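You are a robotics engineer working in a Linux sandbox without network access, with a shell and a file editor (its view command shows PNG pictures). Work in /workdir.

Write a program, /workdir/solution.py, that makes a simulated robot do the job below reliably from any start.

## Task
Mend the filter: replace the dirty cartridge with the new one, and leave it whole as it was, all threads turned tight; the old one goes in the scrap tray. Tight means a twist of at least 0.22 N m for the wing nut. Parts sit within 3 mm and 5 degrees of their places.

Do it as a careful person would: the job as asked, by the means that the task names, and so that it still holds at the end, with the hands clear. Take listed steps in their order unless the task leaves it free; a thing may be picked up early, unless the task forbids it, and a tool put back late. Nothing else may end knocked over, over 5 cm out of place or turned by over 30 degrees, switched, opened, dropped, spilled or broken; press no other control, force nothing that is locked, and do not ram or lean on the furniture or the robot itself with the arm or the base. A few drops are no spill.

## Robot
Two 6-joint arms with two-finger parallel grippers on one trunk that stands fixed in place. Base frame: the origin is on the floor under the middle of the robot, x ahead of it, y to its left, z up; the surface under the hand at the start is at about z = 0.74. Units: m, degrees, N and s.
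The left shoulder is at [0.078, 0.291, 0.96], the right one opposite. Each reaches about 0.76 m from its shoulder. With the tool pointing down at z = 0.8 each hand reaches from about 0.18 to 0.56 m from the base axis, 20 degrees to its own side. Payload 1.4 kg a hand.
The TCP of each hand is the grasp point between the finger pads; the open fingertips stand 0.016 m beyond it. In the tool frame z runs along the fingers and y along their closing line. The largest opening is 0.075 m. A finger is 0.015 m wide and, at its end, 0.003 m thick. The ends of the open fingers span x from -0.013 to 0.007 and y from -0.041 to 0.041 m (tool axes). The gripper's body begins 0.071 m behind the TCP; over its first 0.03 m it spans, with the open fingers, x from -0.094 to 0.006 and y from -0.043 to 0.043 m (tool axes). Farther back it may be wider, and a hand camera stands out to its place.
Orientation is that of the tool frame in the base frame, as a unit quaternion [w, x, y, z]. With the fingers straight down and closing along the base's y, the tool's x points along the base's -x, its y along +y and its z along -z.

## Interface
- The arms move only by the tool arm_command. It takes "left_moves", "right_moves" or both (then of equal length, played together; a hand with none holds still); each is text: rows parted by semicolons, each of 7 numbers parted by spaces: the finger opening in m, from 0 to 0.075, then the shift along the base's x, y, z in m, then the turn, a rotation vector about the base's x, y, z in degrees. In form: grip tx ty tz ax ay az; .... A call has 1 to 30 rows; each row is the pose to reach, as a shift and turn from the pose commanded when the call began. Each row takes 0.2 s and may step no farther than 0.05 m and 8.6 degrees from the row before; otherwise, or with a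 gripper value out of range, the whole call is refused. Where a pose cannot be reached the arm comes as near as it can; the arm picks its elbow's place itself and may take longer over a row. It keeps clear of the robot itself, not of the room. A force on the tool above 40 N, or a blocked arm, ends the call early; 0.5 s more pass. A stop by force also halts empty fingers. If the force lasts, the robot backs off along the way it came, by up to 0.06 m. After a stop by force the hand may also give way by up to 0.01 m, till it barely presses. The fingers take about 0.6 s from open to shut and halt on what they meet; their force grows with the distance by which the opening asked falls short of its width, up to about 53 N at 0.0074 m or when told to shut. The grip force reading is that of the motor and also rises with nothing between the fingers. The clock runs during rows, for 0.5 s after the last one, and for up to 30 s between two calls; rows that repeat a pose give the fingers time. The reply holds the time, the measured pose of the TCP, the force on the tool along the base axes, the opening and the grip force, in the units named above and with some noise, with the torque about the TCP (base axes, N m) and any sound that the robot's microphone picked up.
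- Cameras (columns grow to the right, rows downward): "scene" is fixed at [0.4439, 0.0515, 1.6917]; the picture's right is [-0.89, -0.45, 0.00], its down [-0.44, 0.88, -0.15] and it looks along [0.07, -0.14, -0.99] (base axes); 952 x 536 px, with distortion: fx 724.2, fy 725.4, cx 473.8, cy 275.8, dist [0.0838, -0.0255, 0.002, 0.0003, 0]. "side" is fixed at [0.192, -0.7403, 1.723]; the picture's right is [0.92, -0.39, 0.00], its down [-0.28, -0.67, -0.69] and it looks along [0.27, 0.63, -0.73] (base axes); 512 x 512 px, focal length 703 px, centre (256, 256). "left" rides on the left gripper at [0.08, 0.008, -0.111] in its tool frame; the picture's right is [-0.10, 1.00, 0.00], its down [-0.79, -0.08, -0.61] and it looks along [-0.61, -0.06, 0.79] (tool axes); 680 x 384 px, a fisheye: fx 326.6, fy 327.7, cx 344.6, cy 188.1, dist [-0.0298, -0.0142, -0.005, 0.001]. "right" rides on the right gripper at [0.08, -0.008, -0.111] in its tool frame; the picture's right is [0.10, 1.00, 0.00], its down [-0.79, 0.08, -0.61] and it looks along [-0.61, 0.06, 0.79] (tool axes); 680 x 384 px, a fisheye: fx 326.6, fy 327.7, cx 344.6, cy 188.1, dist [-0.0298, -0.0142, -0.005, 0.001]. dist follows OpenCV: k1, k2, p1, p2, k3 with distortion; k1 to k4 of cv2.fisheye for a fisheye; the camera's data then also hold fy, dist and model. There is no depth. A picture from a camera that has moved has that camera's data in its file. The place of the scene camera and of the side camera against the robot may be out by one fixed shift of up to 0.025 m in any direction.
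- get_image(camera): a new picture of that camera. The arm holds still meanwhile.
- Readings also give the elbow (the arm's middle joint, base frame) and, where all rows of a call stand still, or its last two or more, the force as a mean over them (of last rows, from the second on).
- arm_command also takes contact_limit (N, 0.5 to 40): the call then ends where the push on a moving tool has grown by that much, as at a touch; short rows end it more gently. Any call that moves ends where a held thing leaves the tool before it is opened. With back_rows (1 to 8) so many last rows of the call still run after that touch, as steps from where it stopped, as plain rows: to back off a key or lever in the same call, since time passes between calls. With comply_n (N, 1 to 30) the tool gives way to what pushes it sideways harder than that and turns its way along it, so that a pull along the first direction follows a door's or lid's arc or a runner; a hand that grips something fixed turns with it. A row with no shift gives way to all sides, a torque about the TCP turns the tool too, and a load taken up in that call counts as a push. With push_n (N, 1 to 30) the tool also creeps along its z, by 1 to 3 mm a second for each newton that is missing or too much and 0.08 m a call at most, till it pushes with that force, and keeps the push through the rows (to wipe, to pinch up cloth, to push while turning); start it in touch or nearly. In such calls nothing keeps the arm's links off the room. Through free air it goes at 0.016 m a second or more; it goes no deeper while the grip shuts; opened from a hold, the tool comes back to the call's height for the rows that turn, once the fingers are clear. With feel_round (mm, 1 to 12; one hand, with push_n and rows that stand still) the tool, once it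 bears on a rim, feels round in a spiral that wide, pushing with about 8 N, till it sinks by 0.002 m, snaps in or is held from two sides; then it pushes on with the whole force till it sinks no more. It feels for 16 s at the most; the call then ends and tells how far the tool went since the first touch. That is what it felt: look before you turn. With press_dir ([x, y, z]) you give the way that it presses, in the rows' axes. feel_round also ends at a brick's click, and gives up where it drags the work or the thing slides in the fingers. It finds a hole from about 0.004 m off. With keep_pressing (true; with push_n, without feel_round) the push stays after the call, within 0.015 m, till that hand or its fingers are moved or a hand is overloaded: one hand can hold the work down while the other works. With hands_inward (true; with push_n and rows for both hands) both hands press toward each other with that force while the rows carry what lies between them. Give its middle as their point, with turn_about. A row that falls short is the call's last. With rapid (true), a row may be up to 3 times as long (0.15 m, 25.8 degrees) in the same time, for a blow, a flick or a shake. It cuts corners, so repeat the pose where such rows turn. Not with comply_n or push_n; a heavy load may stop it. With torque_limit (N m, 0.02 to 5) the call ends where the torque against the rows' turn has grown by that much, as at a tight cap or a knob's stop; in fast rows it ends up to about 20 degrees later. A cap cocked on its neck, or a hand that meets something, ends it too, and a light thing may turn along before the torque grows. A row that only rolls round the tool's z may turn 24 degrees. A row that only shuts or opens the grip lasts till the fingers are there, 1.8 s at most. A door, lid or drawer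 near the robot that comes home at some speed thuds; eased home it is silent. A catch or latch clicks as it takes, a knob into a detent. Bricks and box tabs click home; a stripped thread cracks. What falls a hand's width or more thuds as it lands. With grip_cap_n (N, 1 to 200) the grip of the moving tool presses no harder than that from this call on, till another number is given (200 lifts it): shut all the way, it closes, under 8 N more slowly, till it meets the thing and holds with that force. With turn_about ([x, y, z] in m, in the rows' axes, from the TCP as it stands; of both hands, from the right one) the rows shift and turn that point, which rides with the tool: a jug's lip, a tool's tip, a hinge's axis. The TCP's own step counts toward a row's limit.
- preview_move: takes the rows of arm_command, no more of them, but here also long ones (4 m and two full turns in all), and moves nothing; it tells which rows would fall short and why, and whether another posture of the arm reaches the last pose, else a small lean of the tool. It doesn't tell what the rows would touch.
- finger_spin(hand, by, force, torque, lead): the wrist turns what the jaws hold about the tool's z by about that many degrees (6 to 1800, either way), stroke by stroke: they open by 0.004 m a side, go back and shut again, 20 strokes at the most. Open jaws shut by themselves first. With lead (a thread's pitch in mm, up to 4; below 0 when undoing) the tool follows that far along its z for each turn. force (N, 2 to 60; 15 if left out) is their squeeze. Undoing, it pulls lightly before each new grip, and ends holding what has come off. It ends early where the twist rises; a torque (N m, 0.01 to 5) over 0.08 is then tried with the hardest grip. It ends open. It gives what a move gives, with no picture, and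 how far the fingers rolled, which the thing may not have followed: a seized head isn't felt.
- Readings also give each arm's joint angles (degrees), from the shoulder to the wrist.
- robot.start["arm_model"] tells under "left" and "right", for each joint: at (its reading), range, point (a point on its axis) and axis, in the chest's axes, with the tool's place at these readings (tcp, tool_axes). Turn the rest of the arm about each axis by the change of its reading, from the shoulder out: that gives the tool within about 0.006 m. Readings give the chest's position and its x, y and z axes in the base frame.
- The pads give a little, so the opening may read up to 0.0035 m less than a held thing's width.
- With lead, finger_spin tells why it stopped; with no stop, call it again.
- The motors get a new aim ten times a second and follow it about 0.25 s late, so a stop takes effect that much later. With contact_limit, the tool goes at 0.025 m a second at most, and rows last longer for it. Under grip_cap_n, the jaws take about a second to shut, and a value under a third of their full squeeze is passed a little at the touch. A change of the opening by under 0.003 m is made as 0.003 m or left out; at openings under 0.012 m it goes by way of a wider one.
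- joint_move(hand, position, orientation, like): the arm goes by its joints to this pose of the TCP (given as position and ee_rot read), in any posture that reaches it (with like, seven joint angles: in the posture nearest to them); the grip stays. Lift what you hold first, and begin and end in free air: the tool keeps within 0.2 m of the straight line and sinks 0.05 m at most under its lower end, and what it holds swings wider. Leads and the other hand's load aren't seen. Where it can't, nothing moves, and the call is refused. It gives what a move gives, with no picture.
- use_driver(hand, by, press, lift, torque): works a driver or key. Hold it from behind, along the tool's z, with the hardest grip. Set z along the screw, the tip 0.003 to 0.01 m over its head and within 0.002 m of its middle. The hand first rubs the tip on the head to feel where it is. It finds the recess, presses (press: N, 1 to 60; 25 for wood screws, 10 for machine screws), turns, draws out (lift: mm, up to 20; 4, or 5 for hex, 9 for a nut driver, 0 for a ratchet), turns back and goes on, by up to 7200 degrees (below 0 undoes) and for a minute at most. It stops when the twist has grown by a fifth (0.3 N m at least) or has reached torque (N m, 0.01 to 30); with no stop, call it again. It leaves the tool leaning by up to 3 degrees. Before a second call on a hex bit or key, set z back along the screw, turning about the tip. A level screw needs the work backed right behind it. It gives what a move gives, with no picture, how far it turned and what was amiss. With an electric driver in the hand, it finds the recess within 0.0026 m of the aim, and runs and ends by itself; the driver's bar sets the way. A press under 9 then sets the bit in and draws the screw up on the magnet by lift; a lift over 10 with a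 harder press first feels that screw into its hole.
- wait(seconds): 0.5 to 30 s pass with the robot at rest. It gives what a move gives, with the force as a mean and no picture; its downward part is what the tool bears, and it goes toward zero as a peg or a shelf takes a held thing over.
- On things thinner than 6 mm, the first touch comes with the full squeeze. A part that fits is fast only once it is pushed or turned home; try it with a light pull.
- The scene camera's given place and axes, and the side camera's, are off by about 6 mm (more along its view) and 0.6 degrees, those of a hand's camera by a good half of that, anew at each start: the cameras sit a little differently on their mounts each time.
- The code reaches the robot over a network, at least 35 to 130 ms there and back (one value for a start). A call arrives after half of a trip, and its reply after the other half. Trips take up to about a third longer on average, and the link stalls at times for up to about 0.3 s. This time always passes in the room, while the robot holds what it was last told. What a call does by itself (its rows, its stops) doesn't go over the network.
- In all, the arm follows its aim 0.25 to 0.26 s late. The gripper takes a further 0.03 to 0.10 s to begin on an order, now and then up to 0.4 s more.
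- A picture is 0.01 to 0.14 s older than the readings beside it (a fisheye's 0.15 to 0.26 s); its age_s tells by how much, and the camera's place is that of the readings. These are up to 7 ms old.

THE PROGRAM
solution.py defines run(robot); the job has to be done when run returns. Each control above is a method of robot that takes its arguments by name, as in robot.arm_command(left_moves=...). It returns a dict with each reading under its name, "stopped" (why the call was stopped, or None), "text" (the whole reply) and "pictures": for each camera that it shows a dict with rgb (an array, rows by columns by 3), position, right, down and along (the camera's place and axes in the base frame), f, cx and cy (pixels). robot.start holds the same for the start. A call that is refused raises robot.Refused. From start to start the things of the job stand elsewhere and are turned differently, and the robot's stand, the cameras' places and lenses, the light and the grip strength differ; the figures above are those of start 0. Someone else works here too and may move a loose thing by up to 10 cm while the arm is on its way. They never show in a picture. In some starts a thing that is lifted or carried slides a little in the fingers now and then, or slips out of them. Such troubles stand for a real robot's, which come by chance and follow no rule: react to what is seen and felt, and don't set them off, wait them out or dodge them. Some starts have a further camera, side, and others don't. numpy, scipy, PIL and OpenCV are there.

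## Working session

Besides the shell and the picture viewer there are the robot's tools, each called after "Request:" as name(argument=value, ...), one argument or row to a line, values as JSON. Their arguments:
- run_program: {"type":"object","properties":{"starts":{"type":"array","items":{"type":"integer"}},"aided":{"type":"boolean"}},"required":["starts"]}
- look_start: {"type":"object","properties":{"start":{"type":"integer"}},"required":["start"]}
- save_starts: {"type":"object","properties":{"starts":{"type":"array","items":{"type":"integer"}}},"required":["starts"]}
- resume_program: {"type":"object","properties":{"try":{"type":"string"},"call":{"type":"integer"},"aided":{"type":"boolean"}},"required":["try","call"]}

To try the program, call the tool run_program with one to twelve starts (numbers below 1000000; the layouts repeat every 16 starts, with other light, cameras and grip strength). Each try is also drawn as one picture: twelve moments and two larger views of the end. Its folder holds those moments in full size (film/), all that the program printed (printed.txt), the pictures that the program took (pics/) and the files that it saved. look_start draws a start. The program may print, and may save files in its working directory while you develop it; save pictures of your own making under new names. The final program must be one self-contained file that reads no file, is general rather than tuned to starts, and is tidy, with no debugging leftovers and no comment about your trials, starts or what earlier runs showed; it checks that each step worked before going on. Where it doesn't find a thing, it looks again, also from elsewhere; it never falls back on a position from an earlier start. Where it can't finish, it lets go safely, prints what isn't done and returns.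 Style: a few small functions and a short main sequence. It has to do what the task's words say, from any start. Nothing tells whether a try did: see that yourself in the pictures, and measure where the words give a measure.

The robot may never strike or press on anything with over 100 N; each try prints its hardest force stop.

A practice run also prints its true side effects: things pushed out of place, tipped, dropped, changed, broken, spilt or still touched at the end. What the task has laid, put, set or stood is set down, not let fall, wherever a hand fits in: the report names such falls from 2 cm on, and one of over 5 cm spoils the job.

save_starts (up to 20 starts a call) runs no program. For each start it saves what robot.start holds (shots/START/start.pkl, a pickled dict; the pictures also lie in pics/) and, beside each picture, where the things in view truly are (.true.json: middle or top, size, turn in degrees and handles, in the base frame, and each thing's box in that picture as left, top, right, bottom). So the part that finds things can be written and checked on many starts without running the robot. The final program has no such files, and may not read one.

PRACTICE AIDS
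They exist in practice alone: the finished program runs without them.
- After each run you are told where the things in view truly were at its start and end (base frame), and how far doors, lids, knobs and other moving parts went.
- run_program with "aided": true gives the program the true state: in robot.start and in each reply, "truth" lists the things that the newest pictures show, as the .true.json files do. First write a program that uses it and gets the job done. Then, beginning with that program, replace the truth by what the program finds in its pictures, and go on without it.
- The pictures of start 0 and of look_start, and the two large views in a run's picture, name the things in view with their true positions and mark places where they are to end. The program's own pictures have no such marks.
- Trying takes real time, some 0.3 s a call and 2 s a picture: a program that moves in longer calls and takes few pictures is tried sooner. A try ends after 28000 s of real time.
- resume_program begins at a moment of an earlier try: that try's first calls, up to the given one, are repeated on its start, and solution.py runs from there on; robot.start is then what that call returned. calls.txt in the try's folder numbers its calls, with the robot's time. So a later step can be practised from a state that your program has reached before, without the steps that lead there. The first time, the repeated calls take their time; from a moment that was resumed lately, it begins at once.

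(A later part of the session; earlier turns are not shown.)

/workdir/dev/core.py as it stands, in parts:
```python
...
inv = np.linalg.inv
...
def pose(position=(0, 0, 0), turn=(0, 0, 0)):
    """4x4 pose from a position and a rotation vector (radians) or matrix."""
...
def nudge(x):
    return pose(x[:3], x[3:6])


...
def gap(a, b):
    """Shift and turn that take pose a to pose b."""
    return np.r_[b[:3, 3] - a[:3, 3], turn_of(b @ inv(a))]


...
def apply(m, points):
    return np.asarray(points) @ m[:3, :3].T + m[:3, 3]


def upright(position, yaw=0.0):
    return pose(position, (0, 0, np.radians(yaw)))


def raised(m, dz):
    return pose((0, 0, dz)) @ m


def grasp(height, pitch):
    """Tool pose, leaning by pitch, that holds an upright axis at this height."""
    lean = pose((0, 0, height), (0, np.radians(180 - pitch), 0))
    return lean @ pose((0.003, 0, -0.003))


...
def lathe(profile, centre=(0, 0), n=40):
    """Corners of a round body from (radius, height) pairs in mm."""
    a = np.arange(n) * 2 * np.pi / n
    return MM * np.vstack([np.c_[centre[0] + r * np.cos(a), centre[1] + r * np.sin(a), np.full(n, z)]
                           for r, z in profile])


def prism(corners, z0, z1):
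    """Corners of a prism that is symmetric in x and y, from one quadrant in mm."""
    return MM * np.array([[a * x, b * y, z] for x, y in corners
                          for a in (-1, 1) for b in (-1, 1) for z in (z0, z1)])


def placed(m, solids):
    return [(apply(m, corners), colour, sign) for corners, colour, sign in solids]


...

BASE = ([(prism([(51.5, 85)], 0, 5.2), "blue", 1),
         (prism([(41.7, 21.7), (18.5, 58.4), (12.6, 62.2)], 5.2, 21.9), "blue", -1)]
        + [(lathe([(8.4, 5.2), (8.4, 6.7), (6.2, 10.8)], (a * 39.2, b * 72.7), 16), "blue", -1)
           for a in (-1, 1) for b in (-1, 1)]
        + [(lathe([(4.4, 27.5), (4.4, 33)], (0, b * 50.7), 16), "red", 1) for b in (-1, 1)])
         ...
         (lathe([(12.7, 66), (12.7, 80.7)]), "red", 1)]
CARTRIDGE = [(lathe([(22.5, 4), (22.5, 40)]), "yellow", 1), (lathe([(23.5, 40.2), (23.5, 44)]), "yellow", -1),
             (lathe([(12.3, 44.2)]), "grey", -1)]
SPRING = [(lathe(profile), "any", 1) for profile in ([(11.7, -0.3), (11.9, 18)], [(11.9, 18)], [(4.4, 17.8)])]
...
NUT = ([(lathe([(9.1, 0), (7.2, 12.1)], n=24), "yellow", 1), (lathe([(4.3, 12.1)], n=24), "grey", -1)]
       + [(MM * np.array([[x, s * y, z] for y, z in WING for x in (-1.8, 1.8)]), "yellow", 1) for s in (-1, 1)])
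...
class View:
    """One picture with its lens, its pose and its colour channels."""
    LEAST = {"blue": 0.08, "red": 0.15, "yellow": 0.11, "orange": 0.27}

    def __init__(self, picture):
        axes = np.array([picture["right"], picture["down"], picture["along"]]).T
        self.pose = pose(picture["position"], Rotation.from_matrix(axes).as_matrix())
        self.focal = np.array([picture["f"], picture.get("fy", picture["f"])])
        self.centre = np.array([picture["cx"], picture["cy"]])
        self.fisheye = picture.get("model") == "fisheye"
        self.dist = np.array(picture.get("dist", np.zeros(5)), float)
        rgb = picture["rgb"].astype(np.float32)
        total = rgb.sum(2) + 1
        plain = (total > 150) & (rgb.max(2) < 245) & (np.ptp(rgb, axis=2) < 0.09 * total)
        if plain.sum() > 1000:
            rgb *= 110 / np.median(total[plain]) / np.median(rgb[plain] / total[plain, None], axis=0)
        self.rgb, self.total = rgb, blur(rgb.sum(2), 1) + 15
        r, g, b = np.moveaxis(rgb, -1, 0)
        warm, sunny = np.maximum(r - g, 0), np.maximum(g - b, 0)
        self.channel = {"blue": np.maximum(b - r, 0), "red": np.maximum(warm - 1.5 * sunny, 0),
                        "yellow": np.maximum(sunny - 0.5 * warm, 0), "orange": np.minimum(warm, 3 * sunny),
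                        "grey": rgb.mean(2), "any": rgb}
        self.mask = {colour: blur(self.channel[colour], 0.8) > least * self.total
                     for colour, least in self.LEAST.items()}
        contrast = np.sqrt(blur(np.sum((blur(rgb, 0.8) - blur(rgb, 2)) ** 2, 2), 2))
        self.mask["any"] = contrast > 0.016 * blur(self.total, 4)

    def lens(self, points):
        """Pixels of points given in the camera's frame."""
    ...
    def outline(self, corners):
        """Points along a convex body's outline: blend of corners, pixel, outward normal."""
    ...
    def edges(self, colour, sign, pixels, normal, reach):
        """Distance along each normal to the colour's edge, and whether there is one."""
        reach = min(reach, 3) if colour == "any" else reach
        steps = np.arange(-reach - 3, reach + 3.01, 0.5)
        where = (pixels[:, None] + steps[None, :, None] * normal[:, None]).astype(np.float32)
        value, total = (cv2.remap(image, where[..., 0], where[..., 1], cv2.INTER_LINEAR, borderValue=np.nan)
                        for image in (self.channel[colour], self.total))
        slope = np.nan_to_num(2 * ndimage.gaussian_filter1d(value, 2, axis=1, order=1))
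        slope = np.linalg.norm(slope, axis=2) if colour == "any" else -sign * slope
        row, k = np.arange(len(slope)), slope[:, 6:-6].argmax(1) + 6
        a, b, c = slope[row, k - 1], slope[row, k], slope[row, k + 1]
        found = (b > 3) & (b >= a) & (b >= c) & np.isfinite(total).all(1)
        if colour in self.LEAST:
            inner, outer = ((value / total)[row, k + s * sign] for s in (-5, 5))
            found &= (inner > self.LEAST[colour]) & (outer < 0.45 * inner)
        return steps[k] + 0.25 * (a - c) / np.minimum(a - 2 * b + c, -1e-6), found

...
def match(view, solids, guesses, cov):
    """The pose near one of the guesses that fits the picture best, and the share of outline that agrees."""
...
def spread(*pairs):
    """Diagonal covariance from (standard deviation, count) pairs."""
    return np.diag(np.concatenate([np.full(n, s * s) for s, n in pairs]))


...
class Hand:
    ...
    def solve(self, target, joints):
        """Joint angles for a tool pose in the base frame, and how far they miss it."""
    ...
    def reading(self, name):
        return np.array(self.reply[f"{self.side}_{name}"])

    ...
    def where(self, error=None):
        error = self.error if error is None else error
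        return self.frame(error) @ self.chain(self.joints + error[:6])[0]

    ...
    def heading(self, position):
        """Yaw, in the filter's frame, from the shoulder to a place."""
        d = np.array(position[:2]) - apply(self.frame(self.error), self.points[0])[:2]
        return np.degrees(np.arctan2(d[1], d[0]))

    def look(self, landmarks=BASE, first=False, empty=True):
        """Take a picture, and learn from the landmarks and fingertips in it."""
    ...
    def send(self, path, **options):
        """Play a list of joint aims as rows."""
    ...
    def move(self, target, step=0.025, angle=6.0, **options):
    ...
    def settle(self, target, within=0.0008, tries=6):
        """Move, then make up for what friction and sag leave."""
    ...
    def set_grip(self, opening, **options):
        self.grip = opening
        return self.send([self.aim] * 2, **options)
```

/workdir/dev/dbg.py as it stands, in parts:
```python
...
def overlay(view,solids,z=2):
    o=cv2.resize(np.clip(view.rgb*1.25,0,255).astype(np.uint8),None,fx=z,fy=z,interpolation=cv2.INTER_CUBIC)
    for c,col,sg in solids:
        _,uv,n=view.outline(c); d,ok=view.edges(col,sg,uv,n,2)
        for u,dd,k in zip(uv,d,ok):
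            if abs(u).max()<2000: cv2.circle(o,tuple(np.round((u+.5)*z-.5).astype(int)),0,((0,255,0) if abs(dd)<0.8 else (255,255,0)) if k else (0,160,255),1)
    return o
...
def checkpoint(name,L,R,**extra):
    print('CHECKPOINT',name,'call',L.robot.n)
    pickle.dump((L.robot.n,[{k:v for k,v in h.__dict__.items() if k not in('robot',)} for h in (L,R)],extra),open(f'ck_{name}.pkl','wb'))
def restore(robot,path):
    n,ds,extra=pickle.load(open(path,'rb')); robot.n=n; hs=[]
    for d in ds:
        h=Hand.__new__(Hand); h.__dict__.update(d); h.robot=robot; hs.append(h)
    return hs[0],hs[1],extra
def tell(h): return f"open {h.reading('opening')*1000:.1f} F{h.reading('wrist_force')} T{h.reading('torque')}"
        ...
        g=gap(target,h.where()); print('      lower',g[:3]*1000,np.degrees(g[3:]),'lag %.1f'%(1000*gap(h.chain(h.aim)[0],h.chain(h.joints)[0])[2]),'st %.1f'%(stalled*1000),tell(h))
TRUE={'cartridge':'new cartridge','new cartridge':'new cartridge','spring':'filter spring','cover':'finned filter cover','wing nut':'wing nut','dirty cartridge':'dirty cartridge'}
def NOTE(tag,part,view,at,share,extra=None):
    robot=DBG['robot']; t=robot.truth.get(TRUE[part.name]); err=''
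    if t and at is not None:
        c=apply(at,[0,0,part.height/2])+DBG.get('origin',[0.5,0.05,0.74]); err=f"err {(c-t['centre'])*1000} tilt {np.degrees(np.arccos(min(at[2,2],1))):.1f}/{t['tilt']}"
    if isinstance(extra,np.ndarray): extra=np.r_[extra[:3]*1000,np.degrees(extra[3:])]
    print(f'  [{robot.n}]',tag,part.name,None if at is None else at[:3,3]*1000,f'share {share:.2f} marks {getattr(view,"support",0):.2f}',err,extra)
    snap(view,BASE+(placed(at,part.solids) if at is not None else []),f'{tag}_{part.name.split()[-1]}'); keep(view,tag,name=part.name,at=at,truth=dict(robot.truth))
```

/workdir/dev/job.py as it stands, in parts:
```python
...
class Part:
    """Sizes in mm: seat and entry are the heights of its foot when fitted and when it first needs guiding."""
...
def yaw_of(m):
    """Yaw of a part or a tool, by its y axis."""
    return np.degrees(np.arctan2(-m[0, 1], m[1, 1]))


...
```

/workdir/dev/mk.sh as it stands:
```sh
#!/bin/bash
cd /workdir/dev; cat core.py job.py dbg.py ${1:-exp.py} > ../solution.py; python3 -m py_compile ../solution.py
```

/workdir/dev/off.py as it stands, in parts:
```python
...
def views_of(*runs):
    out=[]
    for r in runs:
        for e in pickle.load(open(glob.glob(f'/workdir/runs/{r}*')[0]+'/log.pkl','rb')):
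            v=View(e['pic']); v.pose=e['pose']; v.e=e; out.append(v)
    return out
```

```bash
cd /workdir/dev; python3 - <<'E'
s=open('core.py').read()
s=s.replace('"red": 0.15','"red": 0.11').replace('warm - 1.5 * sunny','warm - sunny').replace('(b > 3)','(b > 2)').replace('for s in (-5, 5))','for s in (-6, 6))')
open('core.py','w').write(s)
E
cat > bundle.py <<'E'
exec(open('/workdir/dev/off.py').read())
from scipy import sparse
names=dict(px=51.5,py=85,pt=5.2,f1x=41.7,f1y=21.7,f2x=18.5,f2y=58.4,f3x=12.6,f3y=62.2,ft=21.9,bx=39.2,by=72.7,br=8.4,bz=6.7,br2=6.2,bz2=10.8,sy=50.7,sr=4.4,sz0=27.5,sz1=33,
  cr0=30.6,cz1=12,cr1=32.5,cz2=54,cr2=31,cz3=63.5,cr3=28.0,cz4=66,kr=12.7,kz=80.7,hr=4.6)
K=list(names); P0=np.array([names[k] for k in K],float)
def shapes(p):
    d=type('D',(),dict(zip(K,p)))
    base=([(prism([(d.px,d.py)],0,d.pt),'blue',1),(prism([(d.f1x,d.f1y),(d.f2x,d.f2y),(d.f3x,d.f3y)],d.pt,d.ft),'blue',-1)]
      +[(lathe([(d.br,d.pt),(d.br,d.bz),(d.br2,d.bz2)],(a*d.bx,b*d.by),16),'blue',-1) for a in(-1,1) for b in(-1,1)]
      +[(lathe([(d.sr,d.sz0),(d.sr,d.sz1)],(0,b*d.sy),16),'red',1) for b in(-1,1)])
    cover=[(lathe([(d.cr0,0),(d.cr1,d.cz1),(d.cr1,d.cz2),(d.cr2,d.cz3),(d.cr3,d.cz4)]),'red',1),(lathe([(d.kr,d.cz4),(d.kr,d.kz)]),'red',1)]
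    return base,cover
vs=[v for v in views_of(*sys.argv[1:]) if 'truth' in v.e and v.e['truth']]
items=[]
for v in vs:
    objs=[]
    for name,sol,h in (('new cartridge',CARTRIDGE,.044),('filter spring',SPRING,.018),('finned filter cover',None,.081),('wing nut',NUT,.02)):
        t=v.e['truth'].get(name)
        if not t: continue
        held=v.e['tag']=='hold' and TRUE[v.e['name']]==name
        c=np.array(t['centre'])-[.5,.05,.74]; foot=t['foot_top_z'][0]-.74
        if held:
            if sol is None: objs.append((sol,v.e['at']@pose((0,0,0.001)),[.003]*3+[.08,.08,1e-6]))
            continue
        if t['tilt']: continue
        if abs(foot)<1e-4: objs.append((sol,upright((*c[:2],0),t['yaw']+90),[.0003,.0003,1e-6,1e-6,1e-6,.01]))
        elif sol is None and abs(foot-.03)<1e-4 and not(v.e['tag'] in('pre',)): objs.append((sol,upright((0,0,.03)),[.0002,.0002,1e-6,1e-6,1e-6,1e-6]))
    objs=[o for o in objs if (lambda u,c:10<u[0]<670 and 0<u[1]<300 and c[2]>0)(v.lens(c:=apply(inv(v.pose),o[1][:3,3])),c)]
    items.append((v,objs))
ns=len(K); off=[]; n=ns; sig=[1.5]*ns
for k in ('cz1','cz2','cz3','cr2'): sig[K.index(k)]=3
for v,objs in items:
    off.append(n); n+=6+6*len(objs); sig+=[.002]*3+[.005]*3
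    for o in objs: sig+=list(o[2])
sig=np.array(sig); X=np.zeros(n)
def model(i,xl):
    v,objs=items[i]; base,cover=shapes(P0+xl[:ns]); cam=inv(v.pose@nudge(xl[ns:ns+6]))
    out=placed(cam,base)
    for j,(sol,at,_) in enumerate(objs): out+=placed(cam@at@nudge(xl[ns+6+6*j:ns+12+6*j]),cover if sol is None else sol)
    return out
for reach in (8,5,3,2,2,2):
    blocks=[]
    for i,(v,objs) in enumerate(items):
        idx=np.r_[0:ns,off[i]:off[i]+6+6*len(objs)]; xl=X[idx]; h=np.minimum(sig[idx]*1e-2,1e-2)
        varied=[model(i,xl+h*e) for e in np.eye(len(xl))]; S,M=[],[]
        for j,(corners,colour,sign) in enumerate(model(i,xl)):
            blend,pixels,normal=v.outline(corners); miss,found=v.edges(colour,sign,pixels,normal,reach)
            S.append((np.array([np.sum((blend(w[j][0])-pixels)*normal,1) for w in varied]).T/h)[found]); M.append(miss[found])
        blocks.append((idx,np.vstack(S),np.concatenate(M)))
    step=np.zeros(n)
    for it in range(6):
        A=np.diag(1/sig**2); b=-X/sig**2; ss=ww=0
        for idx,S,M in blocks:
            r=M-S@step[idx]; w=1/(1+(r/max(1,reach/2))**2)**2 if it else np.ones(len(M)); ss+=w@r**2; ww+=w.sum()
            A[np.ix_(idx,idx)]+=S.T@(S*w[:,None])/2; b[idx]+=S.T@(w*M)/2
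        step=np.linalg.solve(A*np.outer(sig,sig),b*sig)*sig
    X+=step; print(reach,np.sqrt(ss/ww),ww)
sd=np.sqrt(np.diag(inv(A*np.outer(sig,sig))))*sig
print(' '.join(f'{k}={P0[i]+X[i]:.2f}({sd[i]:.2f})' for i,k in enumerate(K)))
D=np.array([gap(v.pose,v.pose@nudge(X[o:o+6])) for (v,_),o in zip(items,off)]); print('cam change mean',D.mean(0)*1000,'sd',D.std(0)*1000)
ims=[]
for i,(v,objs) in enumerate(items):
    if v.e['tag']=='hold' and v.e['name']=='cover':
        idx=np.r_[0:ns,off[i]:off[i]+6+6*len(objs)]; ims.append(overlay(v,model(i,X[idx]),3)[:800,700:1400])
        j=[k for k,o in enumerate(objs) if o[0] is None][0]; m=objs[j][1]@nudge(X[off[i]+6+6*j:off[i]+12+6*j]); t=v.e['truth']['finned filter cover']
        print((apply(m,[0,0,.0405])+[.5,.05,.74]-t['centre'])*1000,np.degrees(np.arccos(m[2,2])),t['tilt'])
if ims: cv2.imwrite('/tmp/m.jpg',np.hstack(ims[:3])[...,::-1],[1,92])
E
time python3 bundle.py 010 011
```

```text
8 0.6521915290440491 20565.410176092675
5 0.5250078280762482 20023.5290256379
3 0.43612551840218694 18363.023386922967
2 0.37018353757711536 16281.194548999167
2 0.3694861220813103 16288.183141282836
2 0.3695084081178939 16295.742443097817
px=50.36(0.05) py=84.06(0.05) pt=6.22(0.06) f1x=41.14(0.06) f1y=21.88(0.15) f2x=18.66(0.21) f2y=57.65(0.29) f3x=12.51(0.23) f3y=61.77(0.06) ft=21.72(0.10) bx=38.93(0.05) by=72.02(0.05) br=8.31(0.04) bz=7.43(0.22) br2=6.07(0.21) bz2=11.63(0.23) sy=50.23(0.05) sr=4.50(0.04) sz0=28.31(0.10) sz1=33.67(0.09) cr0=32.08(0.07) cz1=11.94(2.99) cr1=32.12(0.04) cz2=53.95(0.49) cr2=30.14(0.12) cz3=63.20(0.23) cr3=26.72(0.16) cz4=67.20(0.13) kr=12.57(0.05) kz=80.83(0.10) hr=4.60(1.50)
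cam change mean [ 1.51 -0.15 -0.18 -0.44  2.85  0.35] sd [0.73 1.32 0.69 1.99 1.95 2.1 ]
[-0.59  0.24  0.08] 2.9591228096296365 2
[-1.67  1.77 -0.32] 2.4225194336694593 2
[-0.6   0.51 -0.45] 4.883932880733014 5
[ 0.46 -0.25  0.07] 2.5213730610158946 4
real	0m21.389s
user	0m21.861s
sys	0m0.605s
```

View /tmp/m.jpg

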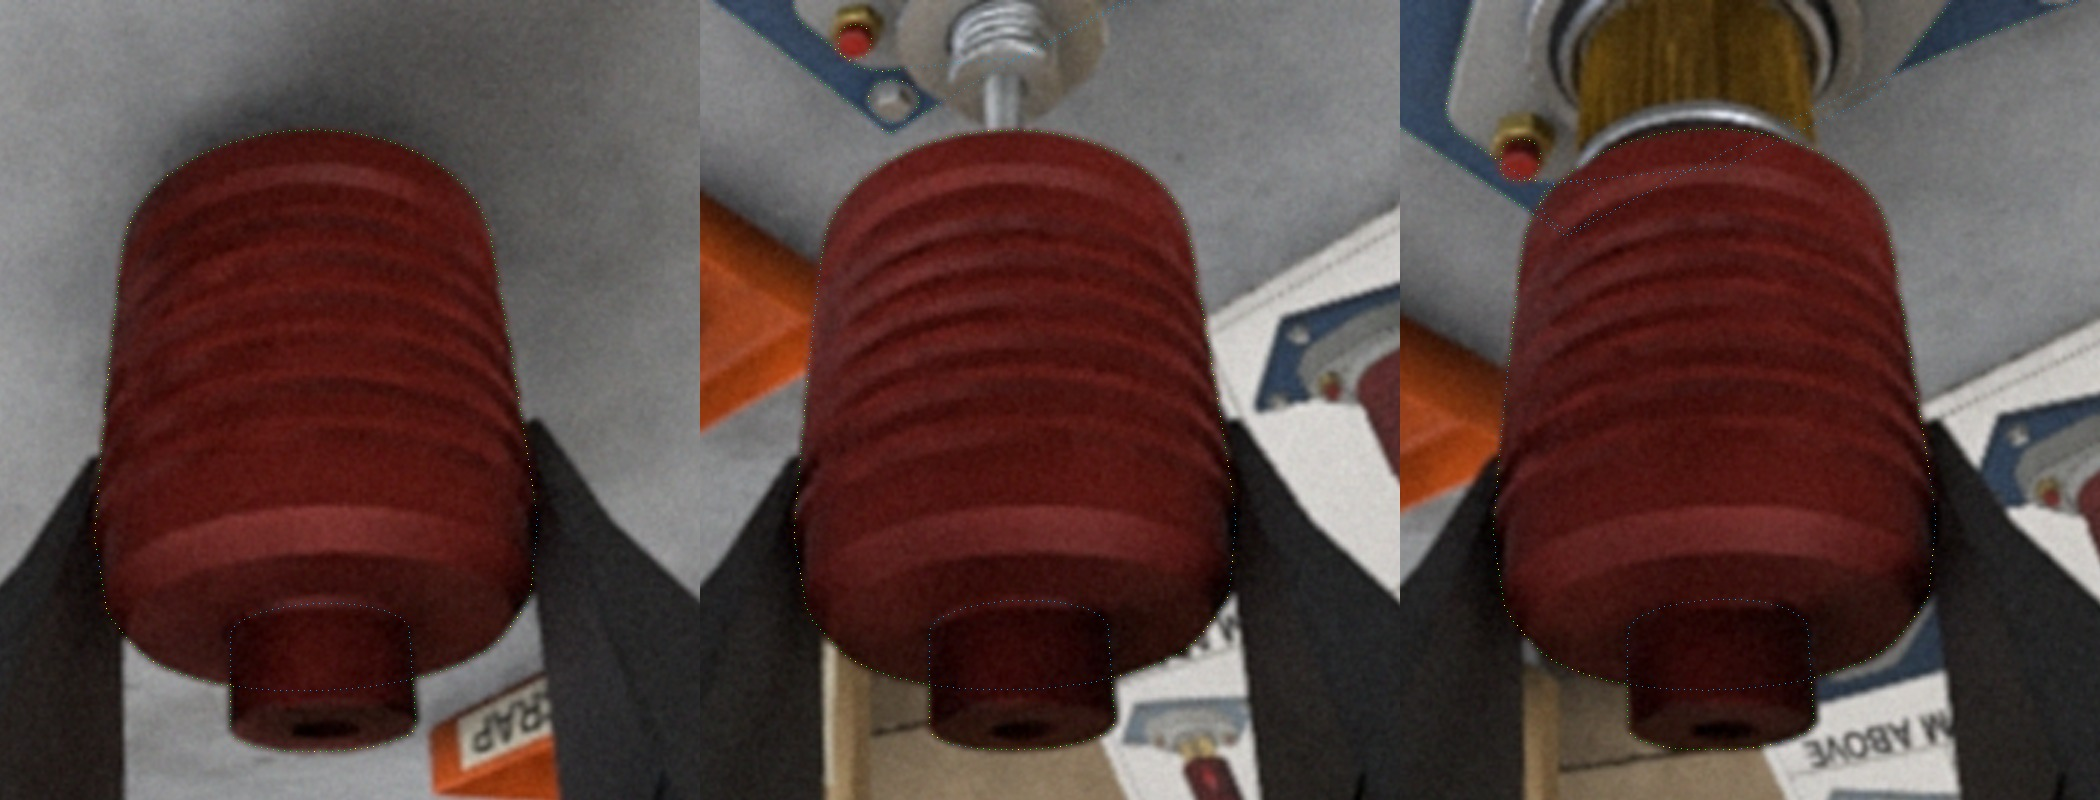

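```bash
cd /workdir/dev; python3 - <<'E'
s=open('core.py').read()
a=s.index('BASE = (['); b=s.index('CARTRIDGE = [')
s=s[:a]+'''BASE = ([(prism([(50.3, 84.1)], 0, 6.2), "blue", 1),
         (prism([(41.1, 21.9), (18.7, 57.6), (12.5, 61.8)], 6.2, 21.7), "blue", -1)]
        + [(lathe([(8.3, 6.2), (8.3, 7.4), (6.1, 11.6)], (a * 39, b * 72), 16), "blue", -1)
           for a in (-1, 1) for b in (-1, 1)]
        + [(lathe([(4.5, 28.3), (4.5, 33.7)], (0, b * 50.2), 16), "red", 1) for b in (-1, 1)])
COVER = [(lathe([(32.1, 0), (32.1, 54), (30.1, 63.2), (26.7, 67.2)]), "red", 1),
         (lathe([(12.6, 67.2), (12.6, 80.8)]), "red", 1)]
'''+s[b:]
open('core.py','w').write(s)
E
cat >> job.py <<'E'


def see_nut(hand, nut):
    """Find the nut's height and yaw on the stud."""
    view = hand.look(BASE + placed(pose((0, 0, 0.03)), COVER))
    guesses = [upright((0, 0, nut.at[2, 3] + dz), yaw) for dz in (-0.003, 0.003) for yaw in range(0, 180, 15)]
    found, share = match(view, NUT, guesses, spread((0.0005, 2), (0.003, 1), (0.01, 2), (0.2, 1)))
    NOTE('nut', nut, view, found, share, round(yaw_of(found)))
    nut.at = upright((0, 0, found[2, 3]), yaw_of(found))
E
cat > exp.py <<'E'
def main(robot):
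    L,R,ex=restore(robot,'/workdir/runs/011_start0/ck_nut.pkl')
    nut=Part('wing nut',NUT,38.8,20,19,111,126,22,range(0,180,30)); nut.in_hand=ex['in_hand']
    y0=L.heading((0,0)); c=y0-8; s=-1
    z=(L.where()@nut.in_hand)[2,3]
    T=lambda y,dz: upright((0,0,z+dz),y)@inv(nut.in_hand)
    for y in (y0+20,y0-10,y0-40,y0-61):
        L.move(T(y,-0.003),angle=8); print('first',gap(T(y,0),L.where())[:3]*1000,yaw_of(L.where())-y,tell(L))
    L.send([L.joints]*2); L.set_grip(0.06); nut.at=upright((0,0,z),y0-61)
    def plan():
        yaw=yaw_of(nut.at); start=c-s*62+s*((s*(yaw-c)+62)%90); tip=abs((start-yaw+90)%180-90)<45
        return start,tip,lambda y: upright(nut.at[:3,3],y)@grasp(0.0175 if tip else 0.020,22)
    for k in range(40):
        start,tip,G=plan(); L.move(raised(G(start),0.002),angle=8); see_nut(L,nut)
        start,tip,G=plan(); 
        if k%4==0: checkpoint(f'k{k}',L,R,at=nut.at)
        L.settle(G(start),within=0.0015,tries=2); L.set_grip(0,grip_cap_n=40); end=c+s*53
        print(k,'tip',tip,round(start),round(end),tell(L),robot.t('wing nut'))
        if nut.at[2,3]>0.1125:
            L.move(G(end),angle=8); print('   end',round(yaw_of(L.where())-end,1),tell(L))
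        else:
            for y in np.arange(start-5,end-1,-5):
                L.move(G(y)); lag=yaw_of(L.where())-y; tz=L.reading('torque')[2]; print('   ',round(y),round(lag,1),tell(L))
                if abs(tz)>0.9: checkpoint('tight',L,R,at=nut.at); return
        nut.at=upright(nut.at[:3,3],yaw_of(nut.at)+end-start); L.set_grip(0.06)
E
./mk.sh
```

```text
(no output)
```

Request:
resume_program(
  try="runs/011_start0",
  call=686,
  aided=true,
)

```text
start 0: the program ran to its end; ended at 1841 s after 660 calls; force stops 0; side effects: none; picture: runs/012_start0/film.png
truly, at the start (base frame, m): new cartridge middle [0.562, 0.168, 0.762], turned -121.0 degrees; finned filter cover middle [0.5, 0.05, 0.81], turned -90.0 degrees; wing nut middle [0.5, 0.05, 0.861], turned -90.0 degrees; scrap top [0.55, -0.18, 0.744], turned -90.0 degrees; front sprocket middle [0.28, 0.17, 0.748], turned -78.0 degrees; smallest silver gear middle [0.34, 0.29, 0.749], turned -94.0 degrees; scrap tray middle [0.55, -0.18, 0.756], turned -90.0 degrees
truly, at the end (base frame, m): new cartridge middle [0.5, 0.05, 0.792], turned -136.0 degrees; finned filter cover middle [0.5, 0.05, 0.81], turned -90.0 degrees; wing nut middle [0.5, 0.05, 0.861], turned 94.0 degrees; dirty cartridge middle [0.543, -0.18, 0.766], turned -114.0 degrees; scrap top [0.55, -0.18, 0.744], turned -90.0 degrees; scrap tray middle [0.55, -0.18, 0.756], turned -90.0 degrees; front sprocket middle [0.28, 0.17, 0.748], turned -78.0 degrees; leaflet middle [0.798, 0.068, 0.873], turned -76.0 degrees; smallest silver gear middle [0.34, 0.29, 0.749], turned -94.0 degrees
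t hand): the held thing left the tool; the commanded pose is now the measured one']
    -25 -0.4 open 8.9 F[ 8.9 -4.6  0.2] T[ 0.04  0.09 -0.13]
    -30 0.8 open 3.0 F[ 4.4 -2.7  0.7] T[-0.01 -0.03  0.06]
    -35 0.7 open 3.0 F[ 1.  -1.  -3.3] T[-0.16 -0.06  0.1 ]
    -40 0.5 open 3.0 F[ 4.9 -3.3 -2.1] T[-0.11  0.16  0.08]
    -45 0.6 open 3.0 F[ 5.9 -3.4 -1.1] T[-0.16  0.14  0.06]
    -50 0.4 open 3.0 F[ 0.2 -1.2 -2.1] T[-0.34  0.08  0.07]
    -55 0.0 open 3.0 F[-0.1 -1.  -3.4] T[-0.27  0.17  0.06]
    -60 0.3 open 3.0 F[-0.4 -1.5 -1.7] T[-0.23  0.14  0.08]
    -65 -0.1 open 3.0 F[ 0.  -2.5 -1.5] T[-0.17  0.21  0.04]
    -70 -0.0 open 3.0 F[-1.6 -1.4 -1.6] T[-0.21  0.25  0.08]
    -75 0.5 open 3.0 F[ 8.3 -5.8 -1. ] T[-0.35  0.36  0.13]
    -80 0.7 open 3.0 F[-1.7 -1.3 -1.1] T[-0.07  0.35  0.13]
    -85 0.8 open 3.0 F[ 5.6 -5.6 -1.7] T[-0.05  0.36  0.25]
    -90 1.1 open 3.3 F[-5.3  0.5 -2.1] T[-0.14  0.35  0.34]
  [1322] nut wing nut [  0.44  -0.04 111.24] share 0.39 marks 0.42 err [ 0.45 -0.07  0.24] tilt 0.2/0 7
39 tip True 7 -92 open 38.5 F[-2.4  2.7 -0.5] T[-0.06 -0.02  0.01] ('wing nut', [500.0, 50.0, 861.0], 95.0, 0)
    2 2.1 open 38.5 F[ 3.1 -3.6  0.9] T[0.19 0.03 0.29]
    -3 2.6 open 38.5 F[ 0.  -1.6 -0.5] T[ 0.11 -0.04  0.4 ]
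    -8 2.3 open 38.5 F[ 3.6 -3.   0.3] T[-0.11  0.02  0.3 ]
    -13 2.2 open 38.5 F[ 2.1 -1.6  0.5] T[0.15 0.04 0.29]
    -18 1.4 open 38.1 F[ 2.5 -0.9  0.2] T[0.02 0.04 0.11]
    -23 0.4 open 36.6 F[ 4.  -2.8  0.6] T[ 0.03  0.03 -0.03]
     # 1333 arm_command stopped in row 2 (left hand): the held thing left the tool; the commanded pose is now the measured one ['stopped in row 2 (left hand): the held thing left the tool; the commanded pose is now the measured one']
    -28 0.2 open 3.0 F[-1.4  1.   0.3] T[-0.01  0.1   0.02]
    -33 0.6 open 3.0 F[-4.7  2.5 -1.9] T[-0.03  0.03  0.09]
    -38 0.3 open 3.0 F[ 0.4 -1.1 -2.4] T[-0.06  0.04  0.07]
    -43 0.3 open 3.0 F[-1.7  0.8 -0.3] T[0.09 0.23 0.09]
    -48 0.5 open 3.0 F[ 2.5 -2.  -1.6] T[-0.23 -0.01  0.07]
    -53 0.5 open 3.0 F[-0.8  0.2 -3.6] T[-0.24 -0.03  0.06]
    -58 0.2 open 3.0 F[ 3.5 -1.9 -1.7] T[-0.24  0.05  0.01]
    -63 0.2 open 3.0 F[ 0.4 -1.9 -2.3] T[-0.15  0.08  0.07]
    -68 0.0 open 3.0 F[ 1.2 -2.2 -1.2] T[-0.17  0.12  0.09]
    -73 0.3 open 3.0 F[-2.7  0.1 -2. ] T[-0.23  0.06  0.09]
    -78 0.4 open 3.0 F[ 5.  -4.6 -0.3] T[0.   0.18 0.19]
    -83 1.0 open 3.0 F[-1.4 -1.  -0.6] T[0.07 0.2  0.24]
    -88 1.5 open 3.0 F[-1.2 -1.3  0.1] T[-0.01  0.22  0.31]
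```

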